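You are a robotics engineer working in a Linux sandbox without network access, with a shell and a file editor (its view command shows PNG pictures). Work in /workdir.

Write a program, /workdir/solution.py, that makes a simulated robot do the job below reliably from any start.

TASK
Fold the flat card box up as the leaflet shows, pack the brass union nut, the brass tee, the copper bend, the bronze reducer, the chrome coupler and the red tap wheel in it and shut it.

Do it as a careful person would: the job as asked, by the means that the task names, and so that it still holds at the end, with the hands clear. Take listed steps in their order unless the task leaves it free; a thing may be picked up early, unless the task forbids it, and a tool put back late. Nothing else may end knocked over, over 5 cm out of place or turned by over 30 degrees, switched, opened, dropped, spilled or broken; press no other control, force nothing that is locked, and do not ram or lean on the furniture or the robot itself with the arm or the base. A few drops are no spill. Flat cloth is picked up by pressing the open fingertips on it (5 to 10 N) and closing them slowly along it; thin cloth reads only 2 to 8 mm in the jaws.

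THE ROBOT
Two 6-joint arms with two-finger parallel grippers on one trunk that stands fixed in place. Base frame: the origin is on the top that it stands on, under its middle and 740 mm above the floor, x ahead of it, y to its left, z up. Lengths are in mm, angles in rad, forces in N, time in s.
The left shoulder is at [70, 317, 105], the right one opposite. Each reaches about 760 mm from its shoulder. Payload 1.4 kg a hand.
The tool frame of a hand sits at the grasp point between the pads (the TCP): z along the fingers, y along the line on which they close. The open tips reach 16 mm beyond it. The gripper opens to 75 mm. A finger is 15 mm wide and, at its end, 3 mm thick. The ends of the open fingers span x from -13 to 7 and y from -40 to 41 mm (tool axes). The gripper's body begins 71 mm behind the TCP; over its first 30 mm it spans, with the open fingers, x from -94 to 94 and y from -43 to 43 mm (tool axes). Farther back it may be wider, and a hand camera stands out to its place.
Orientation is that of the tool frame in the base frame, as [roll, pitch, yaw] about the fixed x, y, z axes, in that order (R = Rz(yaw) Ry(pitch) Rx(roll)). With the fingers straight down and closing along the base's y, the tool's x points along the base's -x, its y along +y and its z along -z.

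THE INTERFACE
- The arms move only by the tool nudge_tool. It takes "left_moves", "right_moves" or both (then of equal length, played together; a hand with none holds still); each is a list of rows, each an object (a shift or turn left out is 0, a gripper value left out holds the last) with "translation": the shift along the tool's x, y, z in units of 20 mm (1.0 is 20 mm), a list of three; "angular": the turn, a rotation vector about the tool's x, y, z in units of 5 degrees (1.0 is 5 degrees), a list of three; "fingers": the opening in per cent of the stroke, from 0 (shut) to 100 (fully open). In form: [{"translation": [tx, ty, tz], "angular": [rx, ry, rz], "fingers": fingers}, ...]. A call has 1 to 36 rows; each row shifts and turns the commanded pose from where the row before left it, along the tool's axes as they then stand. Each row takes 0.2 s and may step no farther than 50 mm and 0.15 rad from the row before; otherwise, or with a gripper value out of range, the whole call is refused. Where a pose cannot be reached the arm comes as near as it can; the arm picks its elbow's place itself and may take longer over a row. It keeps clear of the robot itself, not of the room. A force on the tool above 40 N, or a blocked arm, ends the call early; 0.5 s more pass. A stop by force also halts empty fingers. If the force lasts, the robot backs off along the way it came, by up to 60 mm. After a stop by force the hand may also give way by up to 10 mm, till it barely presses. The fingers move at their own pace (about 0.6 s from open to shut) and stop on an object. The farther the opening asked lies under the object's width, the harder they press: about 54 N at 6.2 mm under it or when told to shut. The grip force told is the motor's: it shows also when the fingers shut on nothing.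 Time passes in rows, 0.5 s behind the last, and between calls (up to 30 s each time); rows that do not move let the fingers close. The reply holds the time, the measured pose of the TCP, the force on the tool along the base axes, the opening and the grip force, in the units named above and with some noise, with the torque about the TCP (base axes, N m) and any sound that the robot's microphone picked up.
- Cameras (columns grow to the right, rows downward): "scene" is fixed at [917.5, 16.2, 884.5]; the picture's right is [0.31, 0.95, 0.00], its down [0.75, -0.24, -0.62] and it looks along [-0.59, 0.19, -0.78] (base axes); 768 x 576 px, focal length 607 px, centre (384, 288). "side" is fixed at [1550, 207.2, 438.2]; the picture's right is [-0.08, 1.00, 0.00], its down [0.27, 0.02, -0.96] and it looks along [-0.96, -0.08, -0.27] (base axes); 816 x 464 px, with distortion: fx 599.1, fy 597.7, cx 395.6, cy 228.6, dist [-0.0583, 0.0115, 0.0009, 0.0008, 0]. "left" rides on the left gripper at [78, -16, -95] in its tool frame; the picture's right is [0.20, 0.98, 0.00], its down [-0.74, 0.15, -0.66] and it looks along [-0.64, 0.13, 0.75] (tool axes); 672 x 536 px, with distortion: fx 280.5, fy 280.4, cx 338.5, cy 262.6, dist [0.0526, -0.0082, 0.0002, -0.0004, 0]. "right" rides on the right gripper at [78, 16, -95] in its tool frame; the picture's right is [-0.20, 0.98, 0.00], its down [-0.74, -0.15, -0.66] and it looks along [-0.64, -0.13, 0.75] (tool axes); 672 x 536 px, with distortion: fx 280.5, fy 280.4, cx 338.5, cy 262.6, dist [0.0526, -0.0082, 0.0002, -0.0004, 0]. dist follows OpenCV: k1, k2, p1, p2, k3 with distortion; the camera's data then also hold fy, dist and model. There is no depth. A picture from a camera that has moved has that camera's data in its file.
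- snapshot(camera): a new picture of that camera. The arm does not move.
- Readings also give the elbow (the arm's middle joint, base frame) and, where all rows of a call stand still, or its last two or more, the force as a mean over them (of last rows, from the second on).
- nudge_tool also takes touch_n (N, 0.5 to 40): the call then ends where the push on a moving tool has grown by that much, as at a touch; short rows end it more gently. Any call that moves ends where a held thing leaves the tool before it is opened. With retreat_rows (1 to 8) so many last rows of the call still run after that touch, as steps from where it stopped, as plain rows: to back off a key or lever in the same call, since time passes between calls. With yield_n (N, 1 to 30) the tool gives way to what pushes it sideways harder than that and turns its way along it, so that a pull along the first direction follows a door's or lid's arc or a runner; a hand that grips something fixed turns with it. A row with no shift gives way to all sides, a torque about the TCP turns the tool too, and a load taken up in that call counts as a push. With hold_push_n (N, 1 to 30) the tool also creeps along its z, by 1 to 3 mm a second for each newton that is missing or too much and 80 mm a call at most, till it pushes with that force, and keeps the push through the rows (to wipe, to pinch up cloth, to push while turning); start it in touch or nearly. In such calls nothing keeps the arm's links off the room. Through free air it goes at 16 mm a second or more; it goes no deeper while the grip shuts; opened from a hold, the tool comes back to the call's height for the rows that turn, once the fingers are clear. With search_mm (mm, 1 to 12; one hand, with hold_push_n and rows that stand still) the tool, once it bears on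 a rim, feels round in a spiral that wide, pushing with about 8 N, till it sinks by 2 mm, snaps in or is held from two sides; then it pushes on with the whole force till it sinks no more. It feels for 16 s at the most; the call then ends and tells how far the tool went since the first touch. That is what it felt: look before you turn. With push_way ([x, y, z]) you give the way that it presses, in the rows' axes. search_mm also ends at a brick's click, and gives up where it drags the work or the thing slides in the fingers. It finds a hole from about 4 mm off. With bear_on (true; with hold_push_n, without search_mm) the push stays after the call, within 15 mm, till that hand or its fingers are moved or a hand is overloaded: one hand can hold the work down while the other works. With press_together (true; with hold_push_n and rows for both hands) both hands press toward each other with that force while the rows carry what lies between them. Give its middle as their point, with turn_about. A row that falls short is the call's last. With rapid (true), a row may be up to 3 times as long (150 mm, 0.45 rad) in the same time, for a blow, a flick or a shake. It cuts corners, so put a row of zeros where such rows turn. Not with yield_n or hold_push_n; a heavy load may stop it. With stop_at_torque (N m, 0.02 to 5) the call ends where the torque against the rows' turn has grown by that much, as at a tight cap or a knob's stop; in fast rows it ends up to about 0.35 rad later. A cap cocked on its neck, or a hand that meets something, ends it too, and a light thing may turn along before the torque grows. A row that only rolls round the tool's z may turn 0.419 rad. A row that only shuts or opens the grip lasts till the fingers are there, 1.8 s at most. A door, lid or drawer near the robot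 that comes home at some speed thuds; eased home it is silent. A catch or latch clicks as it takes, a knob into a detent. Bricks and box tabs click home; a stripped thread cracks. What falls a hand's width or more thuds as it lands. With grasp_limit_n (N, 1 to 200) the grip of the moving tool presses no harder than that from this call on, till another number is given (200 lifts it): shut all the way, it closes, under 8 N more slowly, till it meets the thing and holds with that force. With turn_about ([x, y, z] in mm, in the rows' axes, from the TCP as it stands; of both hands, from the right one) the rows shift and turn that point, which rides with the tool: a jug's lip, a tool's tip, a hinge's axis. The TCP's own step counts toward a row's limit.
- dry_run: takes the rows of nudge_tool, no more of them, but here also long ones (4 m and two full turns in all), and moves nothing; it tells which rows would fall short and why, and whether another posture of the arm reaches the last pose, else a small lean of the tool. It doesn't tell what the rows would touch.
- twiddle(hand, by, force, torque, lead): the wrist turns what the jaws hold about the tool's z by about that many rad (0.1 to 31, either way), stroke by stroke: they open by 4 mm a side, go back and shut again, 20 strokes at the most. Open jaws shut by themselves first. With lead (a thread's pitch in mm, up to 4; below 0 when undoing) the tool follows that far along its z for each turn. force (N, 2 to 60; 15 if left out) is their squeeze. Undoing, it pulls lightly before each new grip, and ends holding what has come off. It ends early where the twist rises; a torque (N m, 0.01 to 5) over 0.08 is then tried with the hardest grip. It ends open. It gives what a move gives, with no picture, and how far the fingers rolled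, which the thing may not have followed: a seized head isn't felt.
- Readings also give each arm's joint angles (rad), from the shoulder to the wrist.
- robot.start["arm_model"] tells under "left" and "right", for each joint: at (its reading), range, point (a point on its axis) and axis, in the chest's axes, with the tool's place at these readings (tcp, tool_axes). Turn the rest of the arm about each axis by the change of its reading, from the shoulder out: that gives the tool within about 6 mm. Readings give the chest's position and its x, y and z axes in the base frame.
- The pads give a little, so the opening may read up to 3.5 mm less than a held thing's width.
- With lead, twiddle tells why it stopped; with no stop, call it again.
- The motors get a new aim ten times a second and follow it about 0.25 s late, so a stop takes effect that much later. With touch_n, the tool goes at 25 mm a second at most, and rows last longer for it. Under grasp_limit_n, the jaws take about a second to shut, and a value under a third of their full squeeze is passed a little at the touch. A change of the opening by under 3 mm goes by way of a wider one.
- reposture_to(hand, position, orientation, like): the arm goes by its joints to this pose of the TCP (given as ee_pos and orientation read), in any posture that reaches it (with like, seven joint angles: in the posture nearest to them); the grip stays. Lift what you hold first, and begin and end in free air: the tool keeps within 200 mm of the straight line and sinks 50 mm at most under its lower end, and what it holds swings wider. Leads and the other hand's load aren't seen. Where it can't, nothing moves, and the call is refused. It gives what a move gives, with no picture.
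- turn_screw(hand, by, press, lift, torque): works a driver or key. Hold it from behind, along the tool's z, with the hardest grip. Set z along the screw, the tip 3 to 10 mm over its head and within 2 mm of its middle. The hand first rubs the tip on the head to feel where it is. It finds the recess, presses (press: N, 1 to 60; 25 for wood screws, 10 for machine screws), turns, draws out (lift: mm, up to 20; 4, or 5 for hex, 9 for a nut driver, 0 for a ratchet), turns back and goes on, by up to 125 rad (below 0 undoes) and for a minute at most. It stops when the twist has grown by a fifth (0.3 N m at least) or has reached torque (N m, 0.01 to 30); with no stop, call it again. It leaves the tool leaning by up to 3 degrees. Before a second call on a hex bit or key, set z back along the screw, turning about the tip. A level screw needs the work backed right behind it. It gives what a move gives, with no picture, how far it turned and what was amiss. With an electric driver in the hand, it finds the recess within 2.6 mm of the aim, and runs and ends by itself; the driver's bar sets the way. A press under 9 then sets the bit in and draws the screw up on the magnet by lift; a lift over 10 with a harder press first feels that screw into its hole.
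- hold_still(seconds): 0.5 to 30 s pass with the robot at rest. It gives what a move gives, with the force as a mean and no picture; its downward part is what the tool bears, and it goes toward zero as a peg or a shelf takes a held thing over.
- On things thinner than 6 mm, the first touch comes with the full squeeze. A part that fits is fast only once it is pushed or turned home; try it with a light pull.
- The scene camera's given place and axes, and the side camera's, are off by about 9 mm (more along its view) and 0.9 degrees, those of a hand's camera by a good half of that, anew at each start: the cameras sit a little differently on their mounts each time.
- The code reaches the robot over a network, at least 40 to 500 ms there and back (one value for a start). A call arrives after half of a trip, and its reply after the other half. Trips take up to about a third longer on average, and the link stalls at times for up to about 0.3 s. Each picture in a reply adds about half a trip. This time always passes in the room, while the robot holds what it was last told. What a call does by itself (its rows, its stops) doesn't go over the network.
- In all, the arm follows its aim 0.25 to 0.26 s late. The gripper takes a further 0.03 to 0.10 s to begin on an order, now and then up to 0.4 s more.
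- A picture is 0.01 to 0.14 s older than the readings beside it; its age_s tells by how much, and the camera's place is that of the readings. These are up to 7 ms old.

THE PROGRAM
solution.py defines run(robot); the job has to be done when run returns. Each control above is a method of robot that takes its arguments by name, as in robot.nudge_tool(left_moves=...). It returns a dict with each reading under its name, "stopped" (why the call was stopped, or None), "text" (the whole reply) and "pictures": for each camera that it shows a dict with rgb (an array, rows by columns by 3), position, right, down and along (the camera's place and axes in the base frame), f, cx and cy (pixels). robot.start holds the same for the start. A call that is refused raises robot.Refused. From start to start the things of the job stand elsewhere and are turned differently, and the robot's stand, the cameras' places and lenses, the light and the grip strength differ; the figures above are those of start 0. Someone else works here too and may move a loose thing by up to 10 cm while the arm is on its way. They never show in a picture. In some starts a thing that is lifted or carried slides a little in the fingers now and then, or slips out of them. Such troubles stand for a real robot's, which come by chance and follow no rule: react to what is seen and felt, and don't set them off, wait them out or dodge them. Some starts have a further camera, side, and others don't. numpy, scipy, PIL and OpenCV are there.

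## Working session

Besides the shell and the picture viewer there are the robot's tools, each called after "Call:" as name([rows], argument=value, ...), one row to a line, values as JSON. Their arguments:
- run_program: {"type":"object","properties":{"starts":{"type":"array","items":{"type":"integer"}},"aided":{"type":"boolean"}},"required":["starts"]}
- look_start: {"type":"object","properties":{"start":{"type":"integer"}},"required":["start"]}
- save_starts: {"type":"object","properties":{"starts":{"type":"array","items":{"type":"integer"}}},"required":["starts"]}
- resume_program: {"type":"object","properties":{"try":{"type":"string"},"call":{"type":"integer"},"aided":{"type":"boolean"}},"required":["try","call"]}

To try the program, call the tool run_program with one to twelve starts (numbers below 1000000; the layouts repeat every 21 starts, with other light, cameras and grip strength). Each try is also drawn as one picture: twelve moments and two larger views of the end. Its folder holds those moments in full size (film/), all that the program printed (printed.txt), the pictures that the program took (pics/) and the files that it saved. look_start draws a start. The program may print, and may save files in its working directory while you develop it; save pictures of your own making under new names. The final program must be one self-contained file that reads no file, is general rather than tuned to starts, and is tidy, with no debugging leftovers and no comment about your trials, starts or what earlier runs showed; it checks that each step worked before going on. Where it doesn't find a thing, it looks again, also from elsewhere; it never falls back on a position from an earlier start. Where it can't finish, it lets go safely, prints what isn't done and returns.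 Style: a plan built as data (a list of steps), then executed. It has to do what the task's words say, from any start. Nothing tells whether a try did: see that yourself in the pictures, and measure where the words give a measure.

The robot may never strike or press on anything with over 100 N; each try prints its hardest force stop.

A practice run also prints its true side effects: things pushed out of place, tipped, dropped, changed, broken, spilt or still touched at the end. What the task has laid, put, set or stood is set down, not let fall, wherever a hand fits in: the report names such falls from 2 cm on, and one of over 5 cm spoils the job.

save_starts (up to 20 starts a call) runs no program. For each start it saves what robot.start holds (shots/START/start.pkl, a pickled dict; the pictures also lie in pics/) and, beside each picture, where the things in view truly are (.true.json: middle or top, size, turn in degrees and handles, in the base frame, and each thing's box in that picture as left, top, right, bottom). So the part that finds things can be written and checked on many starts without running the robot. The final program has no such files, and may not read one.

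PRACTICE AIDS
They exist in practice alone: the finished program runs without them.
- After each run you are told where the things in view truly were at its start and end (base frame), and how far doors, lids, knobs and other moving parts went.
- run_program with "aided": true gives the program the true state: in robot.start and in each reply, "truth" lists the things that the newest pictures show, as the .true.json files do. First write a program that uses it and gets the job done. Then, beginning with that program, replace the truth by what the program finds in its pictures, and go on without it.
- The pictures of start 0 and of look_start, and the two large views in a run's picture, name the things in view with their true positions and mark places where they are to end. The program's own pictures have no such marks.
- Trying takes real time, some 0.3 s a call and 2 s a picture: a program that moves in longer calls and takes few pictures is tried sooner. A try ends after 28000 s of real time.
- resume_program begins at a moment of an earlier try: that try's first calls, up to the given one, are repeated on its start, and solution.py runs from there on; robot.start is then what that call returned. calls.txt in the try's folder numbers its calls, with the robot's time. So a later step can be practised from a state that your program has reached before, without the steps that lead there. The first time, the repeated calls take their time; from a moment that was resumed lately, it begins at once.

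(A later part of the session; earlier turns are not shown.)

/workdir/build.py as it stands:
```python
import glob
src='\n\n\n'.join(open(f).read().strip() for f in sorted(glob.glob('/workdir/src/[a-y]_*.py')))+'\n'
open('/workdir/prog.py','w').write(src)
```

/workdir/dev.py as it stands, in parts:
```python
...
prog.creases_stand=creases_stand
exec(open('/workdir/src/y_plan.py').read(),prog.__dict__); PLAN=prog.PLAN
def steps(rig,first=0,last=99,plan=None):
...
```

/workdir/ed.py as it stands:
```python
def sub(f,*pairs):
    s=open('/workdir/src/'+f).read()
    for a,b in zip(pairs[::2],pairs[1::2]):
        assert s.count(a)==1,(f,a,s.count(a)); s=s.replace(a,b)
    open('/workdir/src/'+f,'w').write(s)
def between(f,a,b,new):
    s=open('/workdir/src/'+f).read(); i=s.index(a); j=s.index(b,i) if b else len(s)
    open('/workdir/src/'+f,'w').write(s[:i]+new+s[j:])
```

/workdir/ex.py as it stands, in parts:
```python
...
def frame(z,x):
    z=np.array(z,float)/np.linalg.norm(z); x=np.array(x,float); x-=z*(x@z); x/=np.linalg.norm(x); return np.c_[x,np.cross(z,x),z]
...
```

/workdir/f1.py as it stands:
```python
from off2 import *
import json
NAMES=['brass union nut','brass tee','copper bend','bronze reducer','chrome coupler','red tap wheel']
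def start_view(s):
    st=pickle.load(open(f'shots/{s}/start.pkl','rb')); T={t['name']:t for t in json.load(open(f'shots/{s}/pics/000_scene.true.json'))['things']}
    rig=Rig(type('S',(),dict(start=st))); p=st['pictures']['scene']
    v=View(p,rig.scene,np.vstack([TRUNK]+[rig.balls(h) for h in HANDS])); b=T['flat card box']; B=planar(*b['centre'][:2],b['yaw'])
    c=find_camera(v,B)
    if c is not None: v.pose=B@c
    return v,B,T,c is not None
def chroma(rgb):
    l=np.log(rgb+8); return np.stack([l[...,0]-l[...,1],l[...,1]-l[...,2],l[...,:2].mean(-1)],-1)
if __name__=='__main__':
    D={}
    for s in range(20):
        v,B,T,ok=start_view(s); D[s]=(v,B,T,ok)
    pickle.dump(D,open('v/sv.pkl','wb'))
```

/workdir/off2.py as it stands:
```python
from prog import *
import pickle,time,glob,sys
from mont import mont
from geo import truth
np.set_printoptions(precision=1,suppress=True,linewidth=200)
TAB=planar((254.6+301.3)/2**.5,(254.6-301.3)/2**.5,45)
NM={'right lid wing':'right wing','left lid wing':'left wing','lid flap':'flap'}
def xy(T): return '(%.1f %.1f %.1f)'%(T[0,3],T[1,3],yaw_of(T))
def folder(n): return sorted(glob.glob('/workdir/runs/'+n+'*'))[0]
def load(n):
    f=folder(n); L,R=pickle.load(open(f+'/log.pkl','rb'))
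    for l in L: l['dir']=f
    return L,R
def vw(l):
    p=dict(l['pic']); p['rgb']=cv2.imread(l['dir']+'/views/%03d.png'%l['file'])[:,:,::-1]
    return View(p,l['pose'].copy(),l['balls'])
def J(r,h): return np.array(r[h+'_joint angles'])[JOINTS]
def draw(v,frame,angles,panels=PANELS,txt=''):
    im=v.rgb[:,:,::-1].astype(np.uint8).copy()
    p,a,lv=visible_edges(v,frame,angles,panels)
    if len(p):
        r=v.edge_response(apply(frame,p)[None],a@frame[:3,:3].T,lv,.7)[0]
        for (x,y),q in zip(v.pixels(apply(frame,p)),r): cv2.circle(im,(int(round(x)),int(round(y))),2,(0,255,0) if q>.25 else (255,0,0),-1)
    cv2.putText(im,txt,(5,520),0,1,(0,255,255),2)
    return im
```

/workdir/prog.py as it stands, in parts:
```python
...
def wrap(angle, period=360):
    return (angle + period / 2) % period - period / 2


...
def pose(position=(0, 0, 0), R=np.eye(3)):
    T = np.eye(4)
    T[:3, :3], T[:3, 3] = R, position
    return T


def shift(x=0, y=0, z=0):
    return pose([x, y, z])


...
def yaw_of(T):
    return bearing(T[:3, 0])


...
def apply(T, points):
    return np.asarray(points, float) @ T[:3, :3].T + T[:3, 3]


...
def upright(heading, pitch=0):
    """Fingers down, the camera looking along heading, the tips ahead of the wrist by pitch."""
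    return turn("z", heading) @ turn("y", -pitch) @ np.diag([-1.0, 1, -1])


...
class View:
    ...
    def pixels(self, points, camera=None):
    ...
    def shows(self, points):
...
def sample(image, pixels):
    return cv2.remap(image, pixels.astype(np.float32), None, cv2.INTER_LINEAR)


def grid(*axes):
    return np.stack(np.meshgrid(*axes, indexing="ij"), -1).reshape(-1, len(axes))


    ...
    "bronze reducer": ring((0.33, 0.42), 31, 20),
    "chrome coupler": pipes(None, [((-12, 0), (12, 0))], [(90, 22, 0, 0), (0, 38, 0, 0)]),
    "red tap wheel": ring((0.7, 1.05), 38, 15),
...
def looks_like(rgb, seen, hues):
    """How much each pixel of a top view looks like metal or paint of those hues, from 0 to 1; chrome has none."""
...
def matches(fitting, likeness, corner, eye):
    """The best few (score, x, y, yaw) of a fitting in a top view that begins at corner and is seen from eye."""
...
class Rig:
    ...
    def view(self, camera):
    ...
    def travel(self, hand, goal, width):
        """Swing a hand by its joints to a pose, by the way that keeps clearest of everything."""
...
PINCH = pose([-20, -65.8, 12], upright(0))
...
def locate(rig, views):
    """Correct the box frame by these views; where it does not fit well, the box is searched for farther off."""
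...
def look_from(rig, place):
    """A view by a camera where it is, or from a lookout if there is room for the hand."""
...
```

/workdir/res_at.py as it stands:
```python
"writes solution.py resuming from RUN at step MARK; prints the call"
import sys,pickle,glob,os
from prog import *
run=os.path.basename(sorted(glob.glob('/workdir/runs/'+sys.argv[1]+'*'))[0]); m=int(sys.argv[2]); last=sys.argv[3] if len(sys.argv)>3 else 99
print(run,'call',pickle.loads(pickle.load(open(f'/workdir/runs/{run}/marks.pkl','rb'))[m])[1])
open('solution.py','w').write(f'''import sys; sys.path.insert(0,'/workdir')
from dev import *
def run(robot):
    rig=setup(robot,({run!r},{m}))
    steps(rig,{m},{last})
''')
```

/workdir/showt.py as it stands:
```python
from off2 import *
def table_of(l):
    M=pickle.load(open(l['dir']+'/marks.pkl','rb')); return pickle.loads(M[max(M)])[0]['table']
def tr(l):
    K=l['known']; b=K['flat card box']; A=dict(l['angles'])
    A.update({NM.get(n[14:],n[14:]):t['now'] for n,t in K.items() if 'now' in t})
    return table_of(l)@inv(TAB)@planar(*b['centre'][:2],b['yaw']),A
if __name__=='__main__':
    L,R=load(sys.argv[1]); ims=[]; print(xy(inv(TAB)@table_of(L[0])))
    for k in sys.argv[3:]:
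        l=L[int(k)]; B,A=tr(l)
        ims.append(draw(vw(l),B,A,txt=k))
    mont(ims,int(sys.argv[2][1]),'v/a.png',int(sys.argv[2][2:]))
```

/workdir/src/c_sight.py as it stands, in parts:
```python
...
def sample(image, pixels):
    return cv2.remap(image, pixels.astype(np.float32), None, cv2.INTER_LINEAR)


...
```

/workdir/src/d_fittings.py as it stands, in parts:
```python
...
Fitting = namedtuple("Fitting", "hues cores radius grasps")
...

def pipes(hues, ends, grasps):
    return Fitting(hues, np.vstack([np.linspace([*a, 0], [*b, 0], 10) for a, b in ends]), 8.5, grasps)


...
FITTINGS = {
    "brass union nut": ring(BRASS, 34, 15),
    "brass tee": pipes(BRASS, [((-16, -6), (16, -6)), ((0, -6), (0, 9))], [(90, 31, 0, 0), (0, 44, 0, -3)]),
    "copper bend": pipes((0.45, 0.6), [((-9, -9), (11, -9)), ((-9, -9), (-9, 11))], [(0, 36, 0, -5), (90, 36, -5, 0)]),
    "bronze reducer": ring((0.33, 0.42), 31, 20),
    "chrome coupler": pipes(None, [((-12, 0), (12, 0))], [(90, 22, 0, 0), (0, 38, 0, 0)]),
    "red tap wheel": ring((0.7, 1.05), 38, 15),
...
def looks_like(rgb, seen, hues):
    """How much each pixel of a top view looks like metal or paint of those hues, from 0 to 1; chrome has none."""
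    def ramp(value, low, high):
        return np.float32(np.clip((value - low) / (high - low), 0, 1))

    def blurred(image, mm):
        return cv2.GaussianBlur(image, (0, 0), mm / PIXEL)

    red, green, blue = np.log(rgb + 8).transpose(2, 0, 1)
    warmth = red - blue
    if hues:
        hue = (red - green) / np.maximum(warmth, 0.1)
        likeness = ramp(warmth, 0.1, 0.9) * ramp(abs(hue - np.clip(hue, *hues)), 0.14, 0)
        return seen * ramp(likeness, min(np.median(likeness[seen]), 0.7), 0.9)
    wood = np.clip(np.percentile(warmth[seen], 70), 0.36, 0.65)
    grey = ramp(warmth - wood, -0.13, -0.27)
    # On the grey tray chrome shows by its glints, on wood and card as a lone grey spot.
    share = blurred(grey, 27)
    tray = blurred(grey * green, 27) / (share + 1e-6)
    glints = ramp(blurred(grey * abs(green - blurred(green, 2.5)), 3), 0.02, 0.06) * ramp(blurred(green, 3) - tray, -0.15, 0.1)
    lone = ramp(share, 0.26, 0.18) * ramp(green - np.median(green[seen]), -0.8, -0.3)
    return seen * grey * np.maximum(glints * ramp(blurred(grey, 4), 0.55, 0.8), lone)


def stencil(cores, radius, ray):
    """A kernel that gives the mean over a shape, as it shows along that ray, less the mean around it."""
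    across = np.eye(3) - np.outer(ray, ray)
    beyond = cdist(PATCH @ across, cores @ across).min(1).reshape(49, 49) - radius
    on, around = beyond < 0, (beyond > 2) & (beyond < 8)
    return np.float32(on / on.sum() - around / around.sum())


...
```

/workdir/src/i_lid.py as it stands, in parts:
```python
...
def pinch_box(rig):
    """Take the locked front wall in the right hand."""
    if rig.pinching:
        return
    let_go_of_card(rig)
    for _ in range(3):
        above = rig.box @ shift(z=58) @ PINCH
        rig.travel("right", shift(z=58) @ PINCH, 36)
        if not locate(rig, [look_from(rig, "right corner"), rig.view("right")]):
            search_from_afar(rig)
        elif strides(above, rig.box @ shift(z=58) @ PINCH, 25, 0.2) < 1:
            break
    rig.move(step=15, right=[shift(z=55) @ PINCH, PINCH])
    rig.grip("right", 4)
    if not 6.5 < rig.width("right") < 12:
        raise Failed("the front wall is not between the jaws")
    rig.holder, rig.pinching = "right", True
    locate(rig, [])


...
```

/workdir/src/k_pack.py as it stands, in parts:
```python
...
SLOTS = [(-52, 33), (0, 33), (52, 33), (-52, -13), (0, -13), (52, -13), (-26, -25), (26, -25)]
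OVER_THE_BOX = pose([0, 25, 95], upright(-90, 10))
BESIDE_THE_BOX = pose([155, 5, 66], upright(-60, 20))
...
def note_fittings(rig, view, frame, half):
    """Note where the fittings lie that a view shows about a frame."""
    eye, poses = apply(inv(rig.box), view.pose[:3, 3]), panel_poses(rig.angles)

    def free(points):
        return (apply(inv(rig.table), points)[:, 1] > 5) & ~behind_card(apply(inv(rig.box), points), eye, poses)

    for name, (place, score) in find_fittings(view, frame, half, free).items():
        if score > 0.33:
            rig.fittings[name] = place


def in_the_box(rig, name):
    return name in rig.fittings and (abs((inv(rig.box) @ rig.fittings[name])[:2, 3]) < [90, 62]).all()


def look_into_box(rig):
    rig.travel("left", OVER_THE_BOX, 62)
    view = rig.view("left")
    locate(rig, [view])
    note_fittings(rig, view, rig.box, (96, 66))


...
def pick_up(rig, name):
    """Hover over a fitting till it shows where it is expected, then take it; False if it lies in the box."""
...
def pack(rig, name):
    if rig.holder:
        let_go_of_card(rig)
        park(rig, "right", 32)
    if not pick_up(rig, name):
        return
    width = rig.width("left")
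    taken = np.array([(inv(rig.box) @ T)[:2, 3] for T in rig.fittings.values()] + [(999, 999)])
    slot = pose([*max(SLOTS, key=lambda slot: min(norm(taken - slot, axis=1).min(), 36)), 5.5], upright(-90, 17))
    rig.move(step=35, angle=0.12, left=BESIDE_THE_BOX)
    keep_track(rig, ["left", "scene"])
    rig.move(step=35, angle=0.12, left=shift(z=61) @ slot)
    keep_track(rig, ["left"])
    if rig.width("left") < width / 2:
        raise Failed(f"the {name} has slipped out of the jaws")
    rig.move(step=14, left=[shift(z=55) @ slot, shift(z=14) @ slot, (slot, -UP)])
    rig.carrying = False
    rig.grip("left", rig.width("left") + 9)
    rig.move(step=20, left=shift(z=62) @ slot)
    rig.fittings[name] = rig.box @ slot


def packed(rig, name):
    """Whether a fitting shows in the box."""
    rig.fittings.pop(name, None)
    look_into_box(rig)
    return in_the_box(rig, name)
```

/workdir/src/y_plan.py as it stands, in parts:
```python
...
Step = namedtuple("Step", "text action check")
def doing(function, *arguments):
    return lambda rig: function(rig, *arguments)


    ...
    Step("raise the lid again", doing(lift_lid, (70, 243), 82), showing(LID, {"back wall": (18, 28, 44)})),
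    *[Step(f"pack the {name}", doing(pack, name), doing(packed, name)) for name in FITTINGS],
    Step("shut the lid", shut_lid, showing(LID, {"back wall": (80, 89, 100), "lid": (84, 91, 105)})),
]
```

View /workdir/v/a.png

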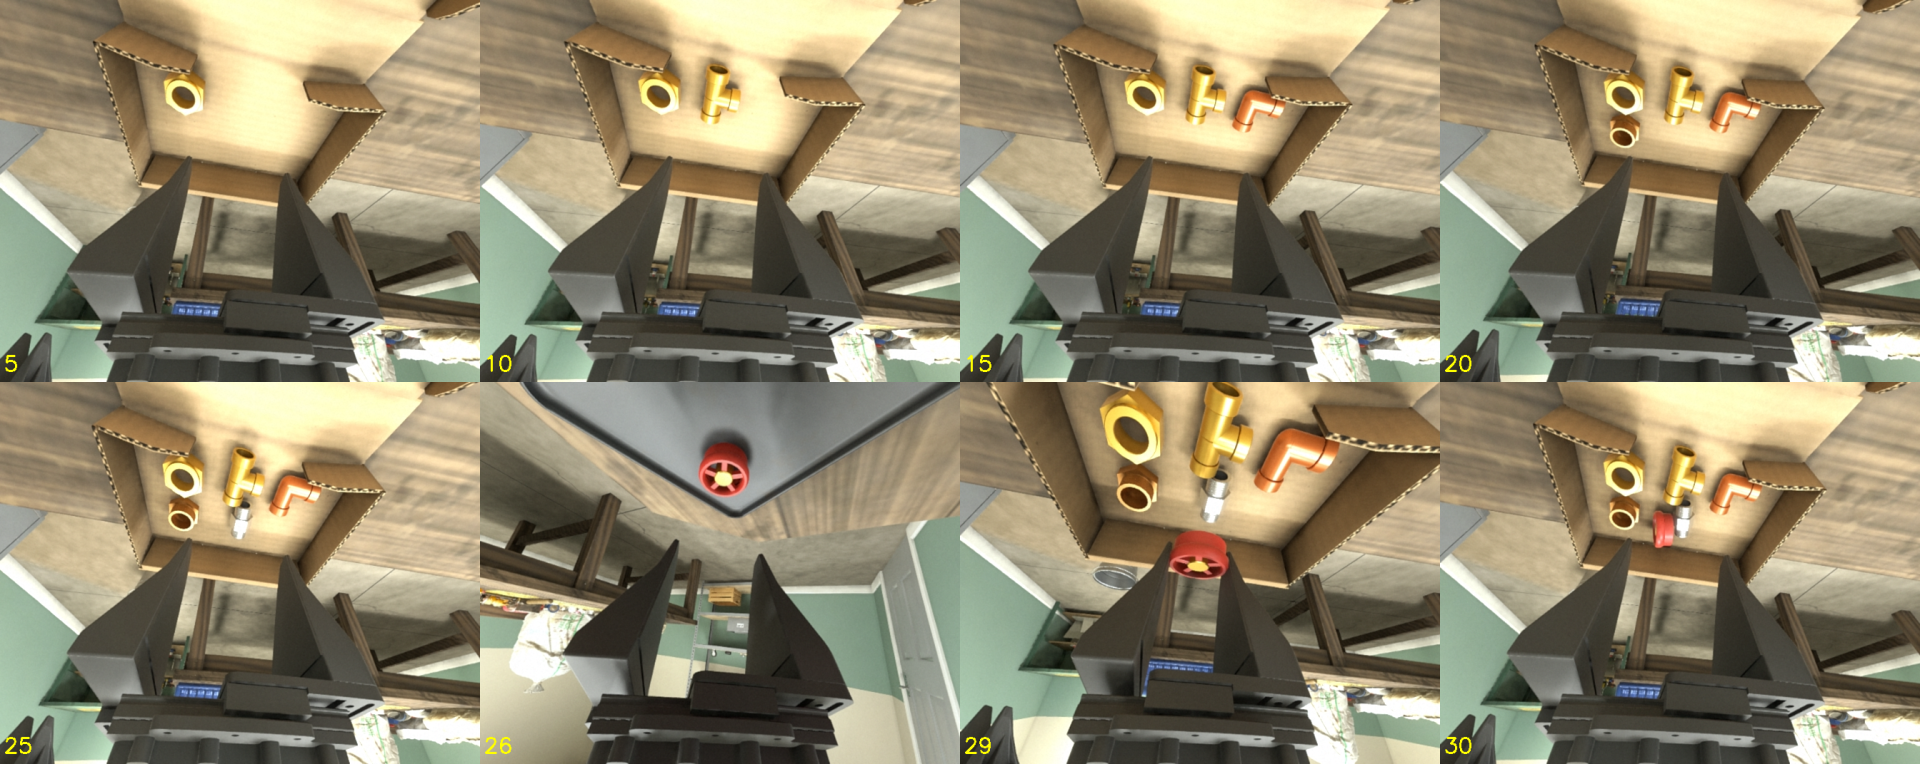

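```bash
cd /workdir; cat > f6.py <<'E'
from showt import *
ims=[]
for a in sys.argv[1:]:
    run,k=a.split(':'); l=load(run)[0][int(k)]; v=vw(l); C=table_of(l)@inv(TAB)
    tip=l['pose']@np.array([0,0,150,1.]); c=l['pose'][:3,3]+l['pose'][:3,2]*(12-l['pose'][2,3])/l['pose'][2,2]
    P=[apply(C,l['truth'][n]['centre']) for n in FITTINGS if n in l['truth']]; c=min(P,key=lambda p:norm(p-c))
    ax=[np.arange(-135,135,PIXEL)]*2; sp=grid(*ax,[12.5])+[*c[:2],0]
    seen=v.shows(sp).reshape(180,180)&(apply(inv(table_of(l)),sp)[:,1]>5).reshape(180,180); rgb=sample(v.rgb,v.pixels(sp).reshape(180,180,2))
    m=looks_like(rgb,seen,None); g=cv2.cvtColor(np.uint8(m*200+55*~seen),cv2.COLOR_GRAY2BGR)
    ms=list(matches(FITTINGS['chrome coupler'],m,np.array([c[0]-135,c[1]-135,12.5]),l['pose'][:3,3]))
    g=cv2.resize(g,None,fx=2,fy=2)
    for s,x,y,_ in ms:
        if s>.25: cv2.putText(g,'%.2f'%s,(int((y-c[1]+135)/PIXEL*2)+12,int((x-c[0]+135)/PIXEL*2)),0,.6,(0,255,0),2)
    ims+=[np.vstack([cv2.putText(cv2.resize(rgb[...,::-1].astype(np.uint8),None,fx=2,fy=2),a,(5,20),0,.7,(0,255,255),2),g])]
cv2.imwrite('v/a.png',np.hstack(ims))
E
python3 f6.py 068:1 068:6 068:11 068:16 068:21 068:26
```

```text
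(no output)
```

View /workdir/v/a.png

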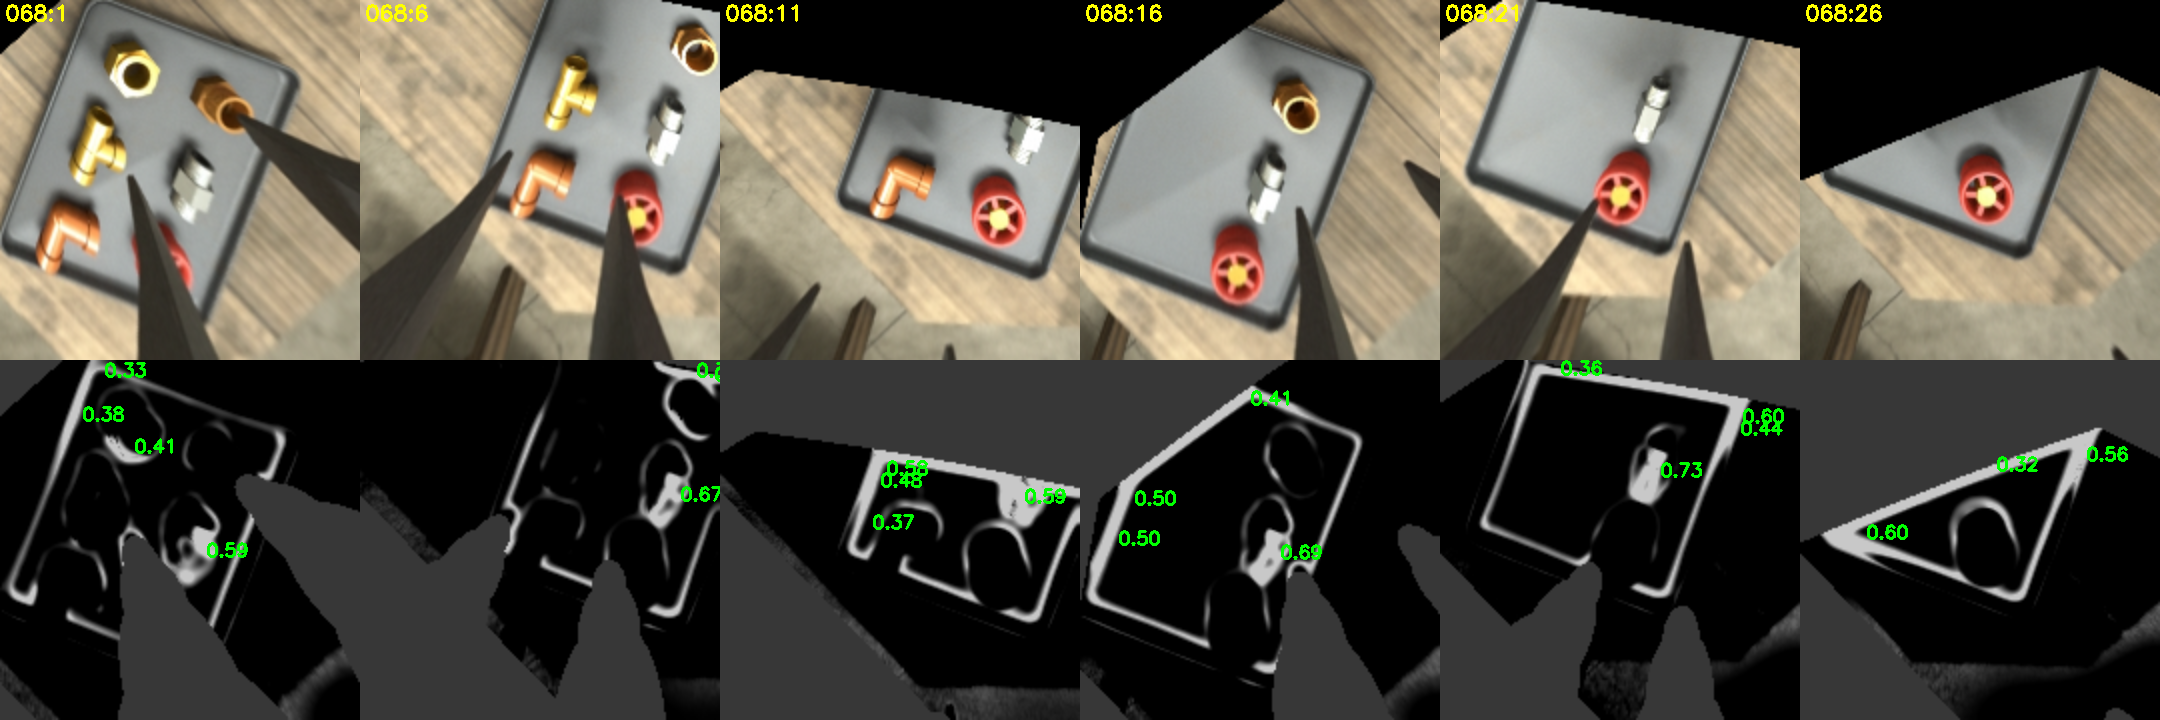

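```bash
cd /workdir; cat f3.py; cat > /tmp/e.py <<'E'
import sys; sys.path.insert(0,'/workdir')
from ed import *
sub('c_sight.py','None, cv2.INTER_LINEAR)','None, cv2.INTER_LINEAR, borderMode=cv2.BORDER_REPLICATE)')
sub('d_fittings.py','ramp(blurred(green, 3) - tray, -0.15, 0.1)','ramp(blurred(green, 3) - tray, -0.8, -0.4)','ramp(blurred(grey, 4), 0.55, 0.8)','ramp(blurred(grey, 6), 0.75, 0.92)')
E
python3 /tmp/e.py; python3 build.py; python3 f6.py 068:1 068:6 068:11 068:16 068:21 068:26; python3 f3.py | cut -c1-200
```

```text
from f1 import *
np.set_printoptions(precision=1)
D=pickle.load(open('v/sv.pkl','rb'))
for s,(v,B,T,ok) in D.items():
    t0=time.time(); F=find_fittings(v,TAB@shift(190,185),(350,185),lambda p:apply(inv(TAB),p)[:,1]>12); o=''
    for n in NAMES:
        P,q=F.get(n,(np.eye(4),0)); t=T[n]; e=inv(planar(*t['centre'][:2],t['yaw']))@P
        o+=' | %5.1f %5.1f %4s %.2f'%(e[0,3],e[1,3],'%d'%wrap(yaw_of(e),180 if 'chrome' in n else 360) if len(FITTINGS[n].grasps)<3 else '',q)
    print('%2d'%s,o,'%.1fs'%(time.time()-t0))
 0  |  -2.8  -3.4      0.88 |  -3.3  -2.8    3 0.80 |  -1.4  -0.9    3 0.87 |  -1.3  -3.3      0.76 | -10.0  -6.7  -21 0.66 |  -3.3  -3.1      0.89 0.8s
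 1  |   0.4   0.9      0.61 |   0.9   0.6    2 0.67 |   1.4   1.3    2 0.80 |   2.1   1.2      0.62 |   7.0  -4.0   26 0.68 |   0.0  -0.5      0.85 0.6s
 2  |  -3.1  -0.4      0.90 |  -3.0   0.6    0 0.93 |  -1.8   1.0    0 0.90 |  -1.3  -0.1      0.77 | -11.5   3.6   18 0.65 |  -2.9  -0.7      0.94 0.6s
 3  |   1.4   0.3      0.29 |  -2.4  -1.2   -1 0.86 |  -0.4  -1.8    4 0.92 |   0.6   0.8      0.70 |   5.0  -4.4   17 0.68 |  -2.4  -2.0      0.91 0.6s
 4  |   1.0   1.1      0.87 |   1.4   0.8    1 0.85 |   1.3   0.9    1 0.85 |   1.0   1.0      0.78 |  10.4  -2.5   19 0.66 |   1.5  -0.5      0.85 0.7s
 5  |  -0.4   2.7      0.84 |  -0.8   1.6   -1 0.53 |  -0.2   3.0   -7 0.64 |  -2.0  -0.0      0.67 |  -6.7  -1.1  -25 0.63 |  -0.9  -0.5      0.67 0.6s
 6  |   2.1  -1.5      0.53 |   2.5  -1.9    2 0.68 |   2.6  -0.1    3 0.63 |  -0.9  -0.9      0.63 |  62.4 -114.0    2 0.67 |   2.9  -0.2      0.84 0.6s
 7  |  -1.6  -1.9      0.94 |  -3.9  -1.1    0 0.91 |  -1.4   0.3    0 0.87 |  -2.8  -0.8      0.83 |   4.4   1.8  -24 0.67 |  -3.5  -0.9      0.89 0.5s
 8  |   2.0  -3.9      0.82 |   1.9  -4.0    1 0.79 |   3.8  -0.4   -5 0.87 |   2.6  -0.6      0.63 |   8.1   0.7  -35 0.60 |   2.7   0.9      0.65 0.7s
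 9  |  -2.1  -0.7      0.91 |  -0.5  -1.9   -2 0.89 |  -0.0  -1.7   -2 0.92 |  -0.9  -3.8      0.72 |   5.7   2.0  -20 0.68 |   0.2  -1.9      0.92 0.6s
10  |   0.2  -2.1      0.94 |   1.0  -1.6    2 0.87 |  -0.5   8.7   -4 0.58 |  -0.6  -2.2      0.77 |   9.9   1.2  -28 0.65 |   2.2  -2.9      0.89 0.5s
11  |  -5.2   0.1      0.76 |  -4.5   0.8   -1 0.77 |  -3.4   1.7    0 0.73 |  -2.3  -1.0      0.57 |   3.5   6.2  -25 0.65 |  -3.5  -0.7      0.75 0.6s
12  |   0.2  -0.9      0.94 |  -0.1  -2.4   -1 0.87 |   1.5  -1.0   -1 0.92 |   1.6  -0.6      0.81 |  -9.3  -3.6  -19 0.64 |   0.8  -2.5      0.87 0.6s
13  |  -2.0  -0.8      0.78 |  -0.5  -0.1    1 0.75 |   0.0  -0.5    1 0.89 |  -0.0  -0.5      0.77 |  -7.3   2.5   14 0.66 |  -0.9  -2.2      0.81 0.5s
14  |  -3.1   0.1      0.86 |  -3.1  -0.2   -2 0.87 |  -1.1   0.9    4 0.86 |  -3.0  -0.9      0.79 |   4.3   3.1  -32 0.66 |  -3.8  -0.6      0.83 0.5s
15  |  -1.8  -0.4      0.86 |  -1.3   0.3    0 0.81 |   0.0  -0.3    0 0.82 |  -0.8  -0.5      0.77 | -11.1  -3.0  -29 0.64 |   0.5  -0.4      0.81 0.6s
16  |  -2.7   2.5      0.81 |  -2.1   3.7    0 0.83 |  -2.0   4.0    0 0.81 | -456.8 -309.5      0.00 | -10.7   6.4   23 0.65 |  -3.8   4.1      0.87 0.7s
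17  |   4.0  -1.1      0.90 |   3.6  -1.5    1 0.80 |   6.7  -0.5    7 0.77 |   3.4  -2.2      0.76 |   6.0  -0.2   -5 0.71 |   4.3   0.4      0.83 0.6s
18  |   4.7   1.3      0.79 |   3.3   0.6    3 0.91 |   2.4   2.4    3 0.88 |   3.0   0.5      0.75 |   9.9  -2.6   15 0.67 |   1.1   1.0      0.89 0.6s
19  |  -1.8  -0.5      0.92 |  -1.3  -1.5    0 0.86 |  -0.8  -1.3    0 0.91 |  -1.0  -3.4      0.76 |   8.3  -6.1   48 0.59 |  -0.5  -4.1      0.79 0.6s
```

View /workdir/v/a.png

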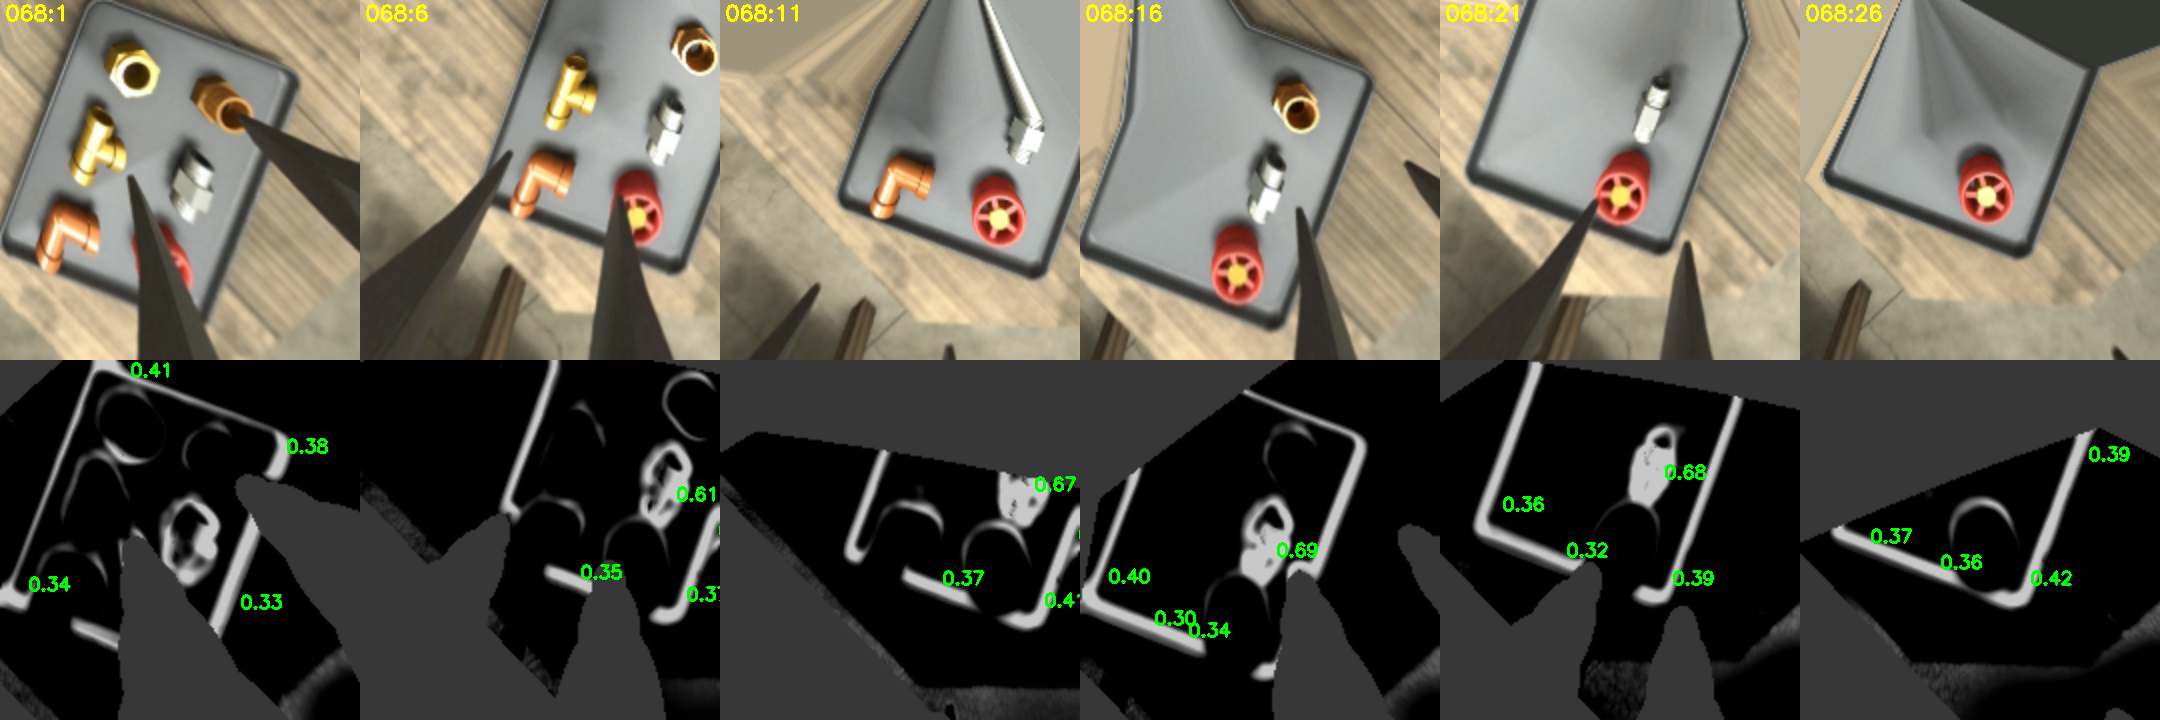

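```bash
cd /workdir; cat > f7.py <<'E'
from showt import *
import itertools,prog
D=pickle.load(open('v/sv.pkl','rb')); S=[]
for s,(v,B,T,ok) in D.items():
    t=T['chrome coupler']; c=np.array(t['centre']); S.append((v,c,t['yaw'],TAB))
for a in '1 6 16 21'.split():
    l=load('068')[0][int(a)]; C=table_of(l)@inv(TAB); t=l['truth']['chrome coupler']; S.append((vw(l),apply(C,t['centre']),t['yaw']+yaw_of(C),table_of(l)))
X=[]
for v,c,yaw,tab in S:
    ax=[np.arange(-135,135,PIXEL)]*2; sp=grid(*ax,[12.5])+[*c[:2],0]
    seen=(v.shows(sp)&(apply(inv(tab),sp)[:,1]>5)).reshape(180,180); X.append((sample(v.rgb,v.pixels(sp).reshape(180,180,2)),seen,c,yaw,v.pose[:3,3]))
def ramp(value, low, high): return np.float32(np.clip((value - low) / (high - low), 0, 1))
def blurred(image, mm): return cv2.GaussianBlur(image, (0, 0), mm / PIXEL)
def lk(rgb,seen,hp,eb,e0,b0,gb):
    red, green, blue = np.log(rgb + 8).transpose(2, 0, 1); warmth = red - blue
    wood = np.clip(np.percentile(warmth[seen], 70), 0.36, 0.65); grey = ramp(warmth - wood, -0.13, -0.27)
    share = blurred(grey, 27); tray = blurred(grey * green, 27) / (share + 1e-6)
    glints = ramp(blurred(grey * abs(green - blurred(green, hp)), eb), e0, 3*e0) * ramp(blurred(green, 3) - tray, b0, b0+.3)
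    lone = ramp(share, 0.26, 0.18) * ramp(green - np.median(green[seen]), -0.8, -0.3)
    return seen * grey * np.maximum(glints * ramp(blurred(grey, gb), 0.75, 0.92), lone)
from multiprocessing import Pool
def ev(p):
    hp,eb,e0,b0,gb,rad,ln=p; F=Fitting(None,np.linspace([-ln,0,0],[ln,0,0],6),rad,[1,2]); E=[]
    for rgb,seen,c,yaw,eye in X:
        ms=list(matches(F,lk(rgb,seen,hp,eb,e0,b0,gb),np.array([c[0]-135,c[1]-135,12.5]),eye))
        tr=max([m for m in ms if math.dist(m[1:3],c[:2])<20] or [(0,0,0,0)]); fa=max([m[0] for m in ms if math.dist(m[1:3],c[:2])>=20]+[0])
        E.append((tr[0],fa,min(math.dist(tr[1:3],c[:2]),20),abs(wrap(tr[3]-yaw,180))))
    E=np.array(E); return p,E
if __name__=='__main__':
    cv2.setNumThreads(1)
    P=list(itertools.product([1.5,2.5],[2.5],[.015,.03],[-.2,-.45,-.8],[6],[9,12],[13]))
    for p,E in Pool(2).imap(ev,P):
        a,b=E[:20],E[20:]
        print(p,'scene true %.2f/%.2f false %.2f/%.2f err %.1f/%.0f yaw %.0f/%.0f'%(np.median(a[:,0]),a[:,0].min(),np.median(a[:,1]),a[:,1].max(),a[:,2].mean(),a[:,2].max(),a[:,3].mean(),a[:,3].max()),'| hand true %.2f false %.2f err %s yaw %s'%(b[:,0].min(),b[:,1].max(),b[:,2].round(),b[:,3].round()))
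E
time OMP_NUM_THREADS=1 python3 f7.py
```

```text
(1.5, 2.5, 0.015, -0.2, 6, 9, 13) scene true 0.78/0.45 false 0.17/0.48 err 7.0/12 yaw 4/11 | hand true 0.37 false 0.15 err [14. 12. 13. 11.] yaw [21. 22. 16.  2.]
(1.5, 2.5, 0.015, -0.2, 6, 12, 13) scene true 0.63/0.39 false 0.13/0.48 err 5.6/11 yaw 5/16 | hand true 0.28 false 0.39 err [9. 6. 6. 6.] yaw [ 9. 10. 10. 14.]
(1.5, 2.5, 0.015, -0.45, 6, 9, 13) scene true 0.71/0.48 false 0.23/0.36 err 5.6/11 yaw 7/17 | hand true 0.38 false 0.28 err [13. 11. 12.  9.] yaw [27. 22. 16. 14.]
(1.5, 2.5, 0.015, -0.45, 6, 12, 13) scene true 0.77/0.44 false 0.16/0.26 err 3.7/7 yaw 3/9 | hand true 0.34 false 0.21 err [9. 5. 6. 4.] yaw [ 9. 10. 10.  2.]
(1.5, 2.5, 0.015, -0.8, 6, 9, 13) scene true 0.70/0.44 false 0.23/0.38 err 5.1/11 yaw 8/18 | hand true 0.43 false 0.35 err [19. 11. 11. 11.] yaw [33. 22. 16. 16.]
(1.5, 2.5, 0.015, -0.8, 6, 12, 13) scene true 0.80/0.48 false 0.17/0.27 err 3.3/6 yaw 3/9 | hand true 0.40 false 0.25 err [8. 3. 5. 3.] yaw [9. 4. 4. 2.]
(1.5, 2.5, 0.03, -0.2, 6, 9, 13) scene true 0.56/0.15 false 0.08/0.16 err 6.1/10 yaw 3/10 | hand true 0.14 false 0.15 err [20. 10. 10.  9.] yaw [33. 16. 16.  2.]
(1.5, 2.5, 0.03, -0.2, 6, 12, 13) scene true 0.42/0.11 false 0.06/0.11 err 5.2/9 yaw 9/21 | hand true 0.00 false 0.11 err [20.  5.  6.  8.] yaw [21.  4.  4.  4.]
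(1.5, 2.5, 0.03, -0.45, 6, 9, 13) scene true 0.56/0.15 false 0.13/0.22 err 4.9/10 yaw 6/52 | hand true 0.20 false 0.20 err [20.  8.  9.  8.] yaw [39. 16. 22.  2.]
(1.5, 2.5, 0.03, -0.45, 6, 12, 13) scene true 0.48/0.12 false 0.09/0.16 err 3.9/6 yaw 6/21 | hand true 0.14 false 0.14 err [9. 5. 6. 6.] yaw [3. 4. 4. 2.]
(1.5, 2.5, 0.03, -0.8, 6, 9, 13) scene true 0.56/0.16 false 0.13/0.26 err 4.2/10 yaw 5/52 | hand true 0.26 false 0.21 err [20. 11.  5.  6.] yaw [39.  8. 22.  2.]
(1.5, 2.5, 0.03, -0.8, 6, 12, 13) scene true 0.49/0.14 false 0.10/0.19 err 3.7/6 yaw 5/21 | hand true 0.20 false 0.15 err [9. 5. 5. 3.] yaw [3. 4. 4. 2.]
(2.5, 2.5, 0.015, -0.2, 6, 9, 13) scene true 0.80/0.45 false 0.24/0.29 err 8.0/14 yaw 5/17 | hand true 0.56 false 0.28 err [16. 13. 15. 12.] yaw [ 9. 22.  4.  4.]
(2.5, 2.5, 0.015, -0.2, 6, 12, 13) scene true 0.67/0.41 false 0.19/0.22 err 6.4/11 yaw 5/11 | hand true 0.39 false 0.20 err [19. 15. 17.  9.] yaw [57. 22. 34. 14.]
(2.5, 2.5, 0.015, -0.45, 6, 9, 13) scene true 0.66/0.57 false 0.31/0.48 err 8.4/14 yaw 15/23 | hand true 0.53 false 0.44 err [14. 12. 12.  9.] yaw [21. 22. 22. 26.]
(2.5, 2.5, 0.015, -0.45, 6, 12, 13) scene true 0.81/0.46 false 0.24/0.35 err 4.2/12 yaw 4/14 | hand true 0.38 false 0.34 err [18. 14. 13.  6.] yaw [69. 28. 58. 14.]
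(2.5, 2.5, 0.015, -0.8, 6, 9, 13) scene true 0.66/0.56 false 0.32/0.48 err 7.8/12 yaw 20/32 | hand true 0.00 false 0.46 err [20. 12. 12. 11.] yaw [21. 22. 22. 22.]
(2.5, 2.5, 0.015, -0.8, 6, 12, 13) scene true 0.86/0.47 false 0.24/0.35 err 3.3/5 yaw 4/28 | hand true 0.00 false 0.35 err [20. 11.  5.  2.] yaw [21. 34. 26.  2.]
(2.5, 2.5, 0.03, -0.2, 6, 9, 13) scene true 0.78/0.45 false 0.16/0.46 err 7.1/12 yaw 3/5 | hand true 0.31 false 0.20 err [13. 12. 12. 11.] yaw [21. 22. 16.  2.]
(2.5, 2.5, 0.03, -0.2, 6, 12, 13) scene true 0.62/0.38 false 0.12/0.46 err 5.8/11 yaw 5/16 | hand true 0.24 false 0.37 err [9. 8. 6. 6.] yaw [ 9. 16. 10.  8.]
(2.5, 2.5, 0.03, -0.45, 6, 9, 13) scene true 0.72/0.49 false 0.22/0.37 err 5.7/10 yaw 6/17 | hand true 0.00 false 0.35 err [20. 11. 12.  8.] yaw [21. 22. 16.  8.]
(2.5, 2.5, 0.03, -0.45, 6, 12, 13) scene true 0.75/0.45 false 0.16/0.26 err 4.3/7 yaw 3/9 | hand true 0.30 false 0.22 err [9. 5. 5. 4.] yaw [15. 10. 10.  2.]
(2.5, 2.5, 0.03, -0.8, 6, 9, 13) scene true 0.71/0.46 false 0.23/0.38 err 4.5/8 yaw 5/17 | hand true 0.00 false 0.42 err [20. 14. 11.  9.] yaw [21. 14. 16. 10.]
(2.5, 2.5, 0.03, -0.8, 6, 12, 13) scene true 0.78/0.45 false 0.17/0.28 err 3.6/6 yaw 2/9 | hand true 0.37 false 0.27 err [8. 3. 5. 2.] yaw [9. 4. 4. 2.]
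real	0m39.426s
user	1m16.492s
sys	0m0.503s
```

```bash
cd /workdir; cat > /tmp/e.py <<'E'
import sys; sys.path.insert(0,'/workdir')
from ed import *
between('d_fittings.py','    tray = blurred','def stencil','''    tray = blurred(grey * green, 27) / (share + 1e-6)
    glints = ramp(blurred(grey * abs(green - blurred(green, 1.5)), 2.5), 0.014, 0.042)
    glints *= grey * ramp(blurred(green, 3) - tray, -0.8, -0.5) * ramp(blurred(grey, 6), 0.75, 0.92)
    lone = grey * ramp(share, 0.26, 0.18) * ramp(green - np.median(green[seen]), -0.8, -0.3)
    return seen * np.maximum(glints, ramp(blurred(lone * seen, 2.5), 0.15, 0.45))


''')
sub('d_fittings.py','''def pipes(hues, ends, grasps):
    return Fitting(hues, np.vstack([np.linspace([*a, 0], [*b, 0], 10) for a, b in ends]), 8.5, grasps)''',
'''def pipes(hues, ends, grasps, radius=8.5):
    return Fitting(hues, np.vstack([np.linspace([*a, 0], [*b, 0], 10) for a, b in ends]), radius, grasps)''',
'[((-12, 0), (12, 0))], [(90, 22, 0, 0), (0, 38, 0, 0)])','[((-13, 0), (13, 0))], [(90, 22, 0, 0), (0, 38, 0, 0)], 12)')
sub('k_pack.py','''        if score > 0.33:
''','''        if score > 0.33 and norm((rig.fittings.get(name, place) - place)[:2, 3]) < 30:
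''','''about a frame."""''','''about a frame; a known place is only refined."""''',
'''    if not pick_up(rig, name):
        return
''','''    if not rig.carrying and not pick_up(rig, name):
        return
''',
'''def packed(rig, name):
    """Whether a fitting shows in the box."""
    rig.fittings.pop(name, None)
    look_into_box(rig)
    return in_the_box(rig, name)
''','''def packed(rig, names):
    """Whether these fittings show in the box."""
    if rig.carrying:
        return False
    rig.fittings = {name: place for name, place in rig.fittings.items() if name not in names}
    for lookout in OVER_THE_BOX:
        look_into_box(rig, lookout)
        if all(in_the_box(rig, name) for name in names):
            return True
    return False


def pack_the_rest(rig):
    for name in FITTINGS:
        if not in_the_box(rig, name):
            pack(rig, name)
''',
'OVER_THE_BOX = pose([0, 25, 95], upright(-90, 10))','OVER_THE_BOX = [pose([0, 25, 95], upright(-90, 10)), pose([20, -35, 100], upright(-90, 5))]',
'''def look_into_box(rig):
    rig.travel("left", OVER_THE_BOX, 62)''','''def look_into_box(rig, lookout):
    rig.travel("left", lookout, 62)''','        look_into_box(rig)\n    for spot','        look_into_box(rig, OVER_THE_BOX[0])\n    for spot')
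sub('i_lid.py','''        above = rig.box @ shift(z=58) @ PINCH
        rig.travel("right", shift(z=58) @ PINCH, 36)
        if not locate(rig, [look_from(rig, "right corner"), rig.view("right")]):''','''        above, from_aside = rig.box @ shift(z=58) @ PINCH, look_from(rig, "right corner")
        rig.travel("right", shift(z=58) @ PINCH, 36)
        if not locate(rig, [from_aside, rig.view("right")]):''')
sub('y_plan.py','doing(packed, name)) for name in FITTINGS],\n','doing(packed, [name])) for name in FITTINGS],\n    Step("see that all six are in the box", pack_the_rest, doing(packed, FITTINGS)),\n')
E
python3 /tmp/e.py; python3 build.py; python3 f3.py | cut -c1-200 | awk -F'|' '{print $1,$6}' | paste - - - -; python3 res_at.py 068 28 30
```

```text
 0     -1.7  -3.7    3 0.91 	 1      0.0  -1.2    2 0.88 	 2     -4.3  -0.1    0 0.93 	 3     -2.5  -1.3   -1 0.88 
 4      4.2  -1.0    1 0.94 	 5     -0.3   3.8   -1 0.87 	 6      2.9  -0.9    2 0.94 	 7     -4.4  -0.6    0 0.92 
 8      1.1  -4.1    1 0.74 	 9     -1.4  -0.8   -2 0.82 	10      1.7  -1.9    2 0.89 	11     -5.7   1.1   -1 0.75 
12     -1.9  -2.1   -1 0.93 	13     -1.6  -0.9    2 0.88 	14     -5.5  -1.6   -2 0.88 	15     -2.7   0.5    1 0.91 
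16     -4.4   3.9    0 0.94 	17      6.0  -0.2    1 0.81 	18      4.4   0.6   -3 0.91 	19     -1.3  -1.0   -6 0.80 
068_start12 call 450
```

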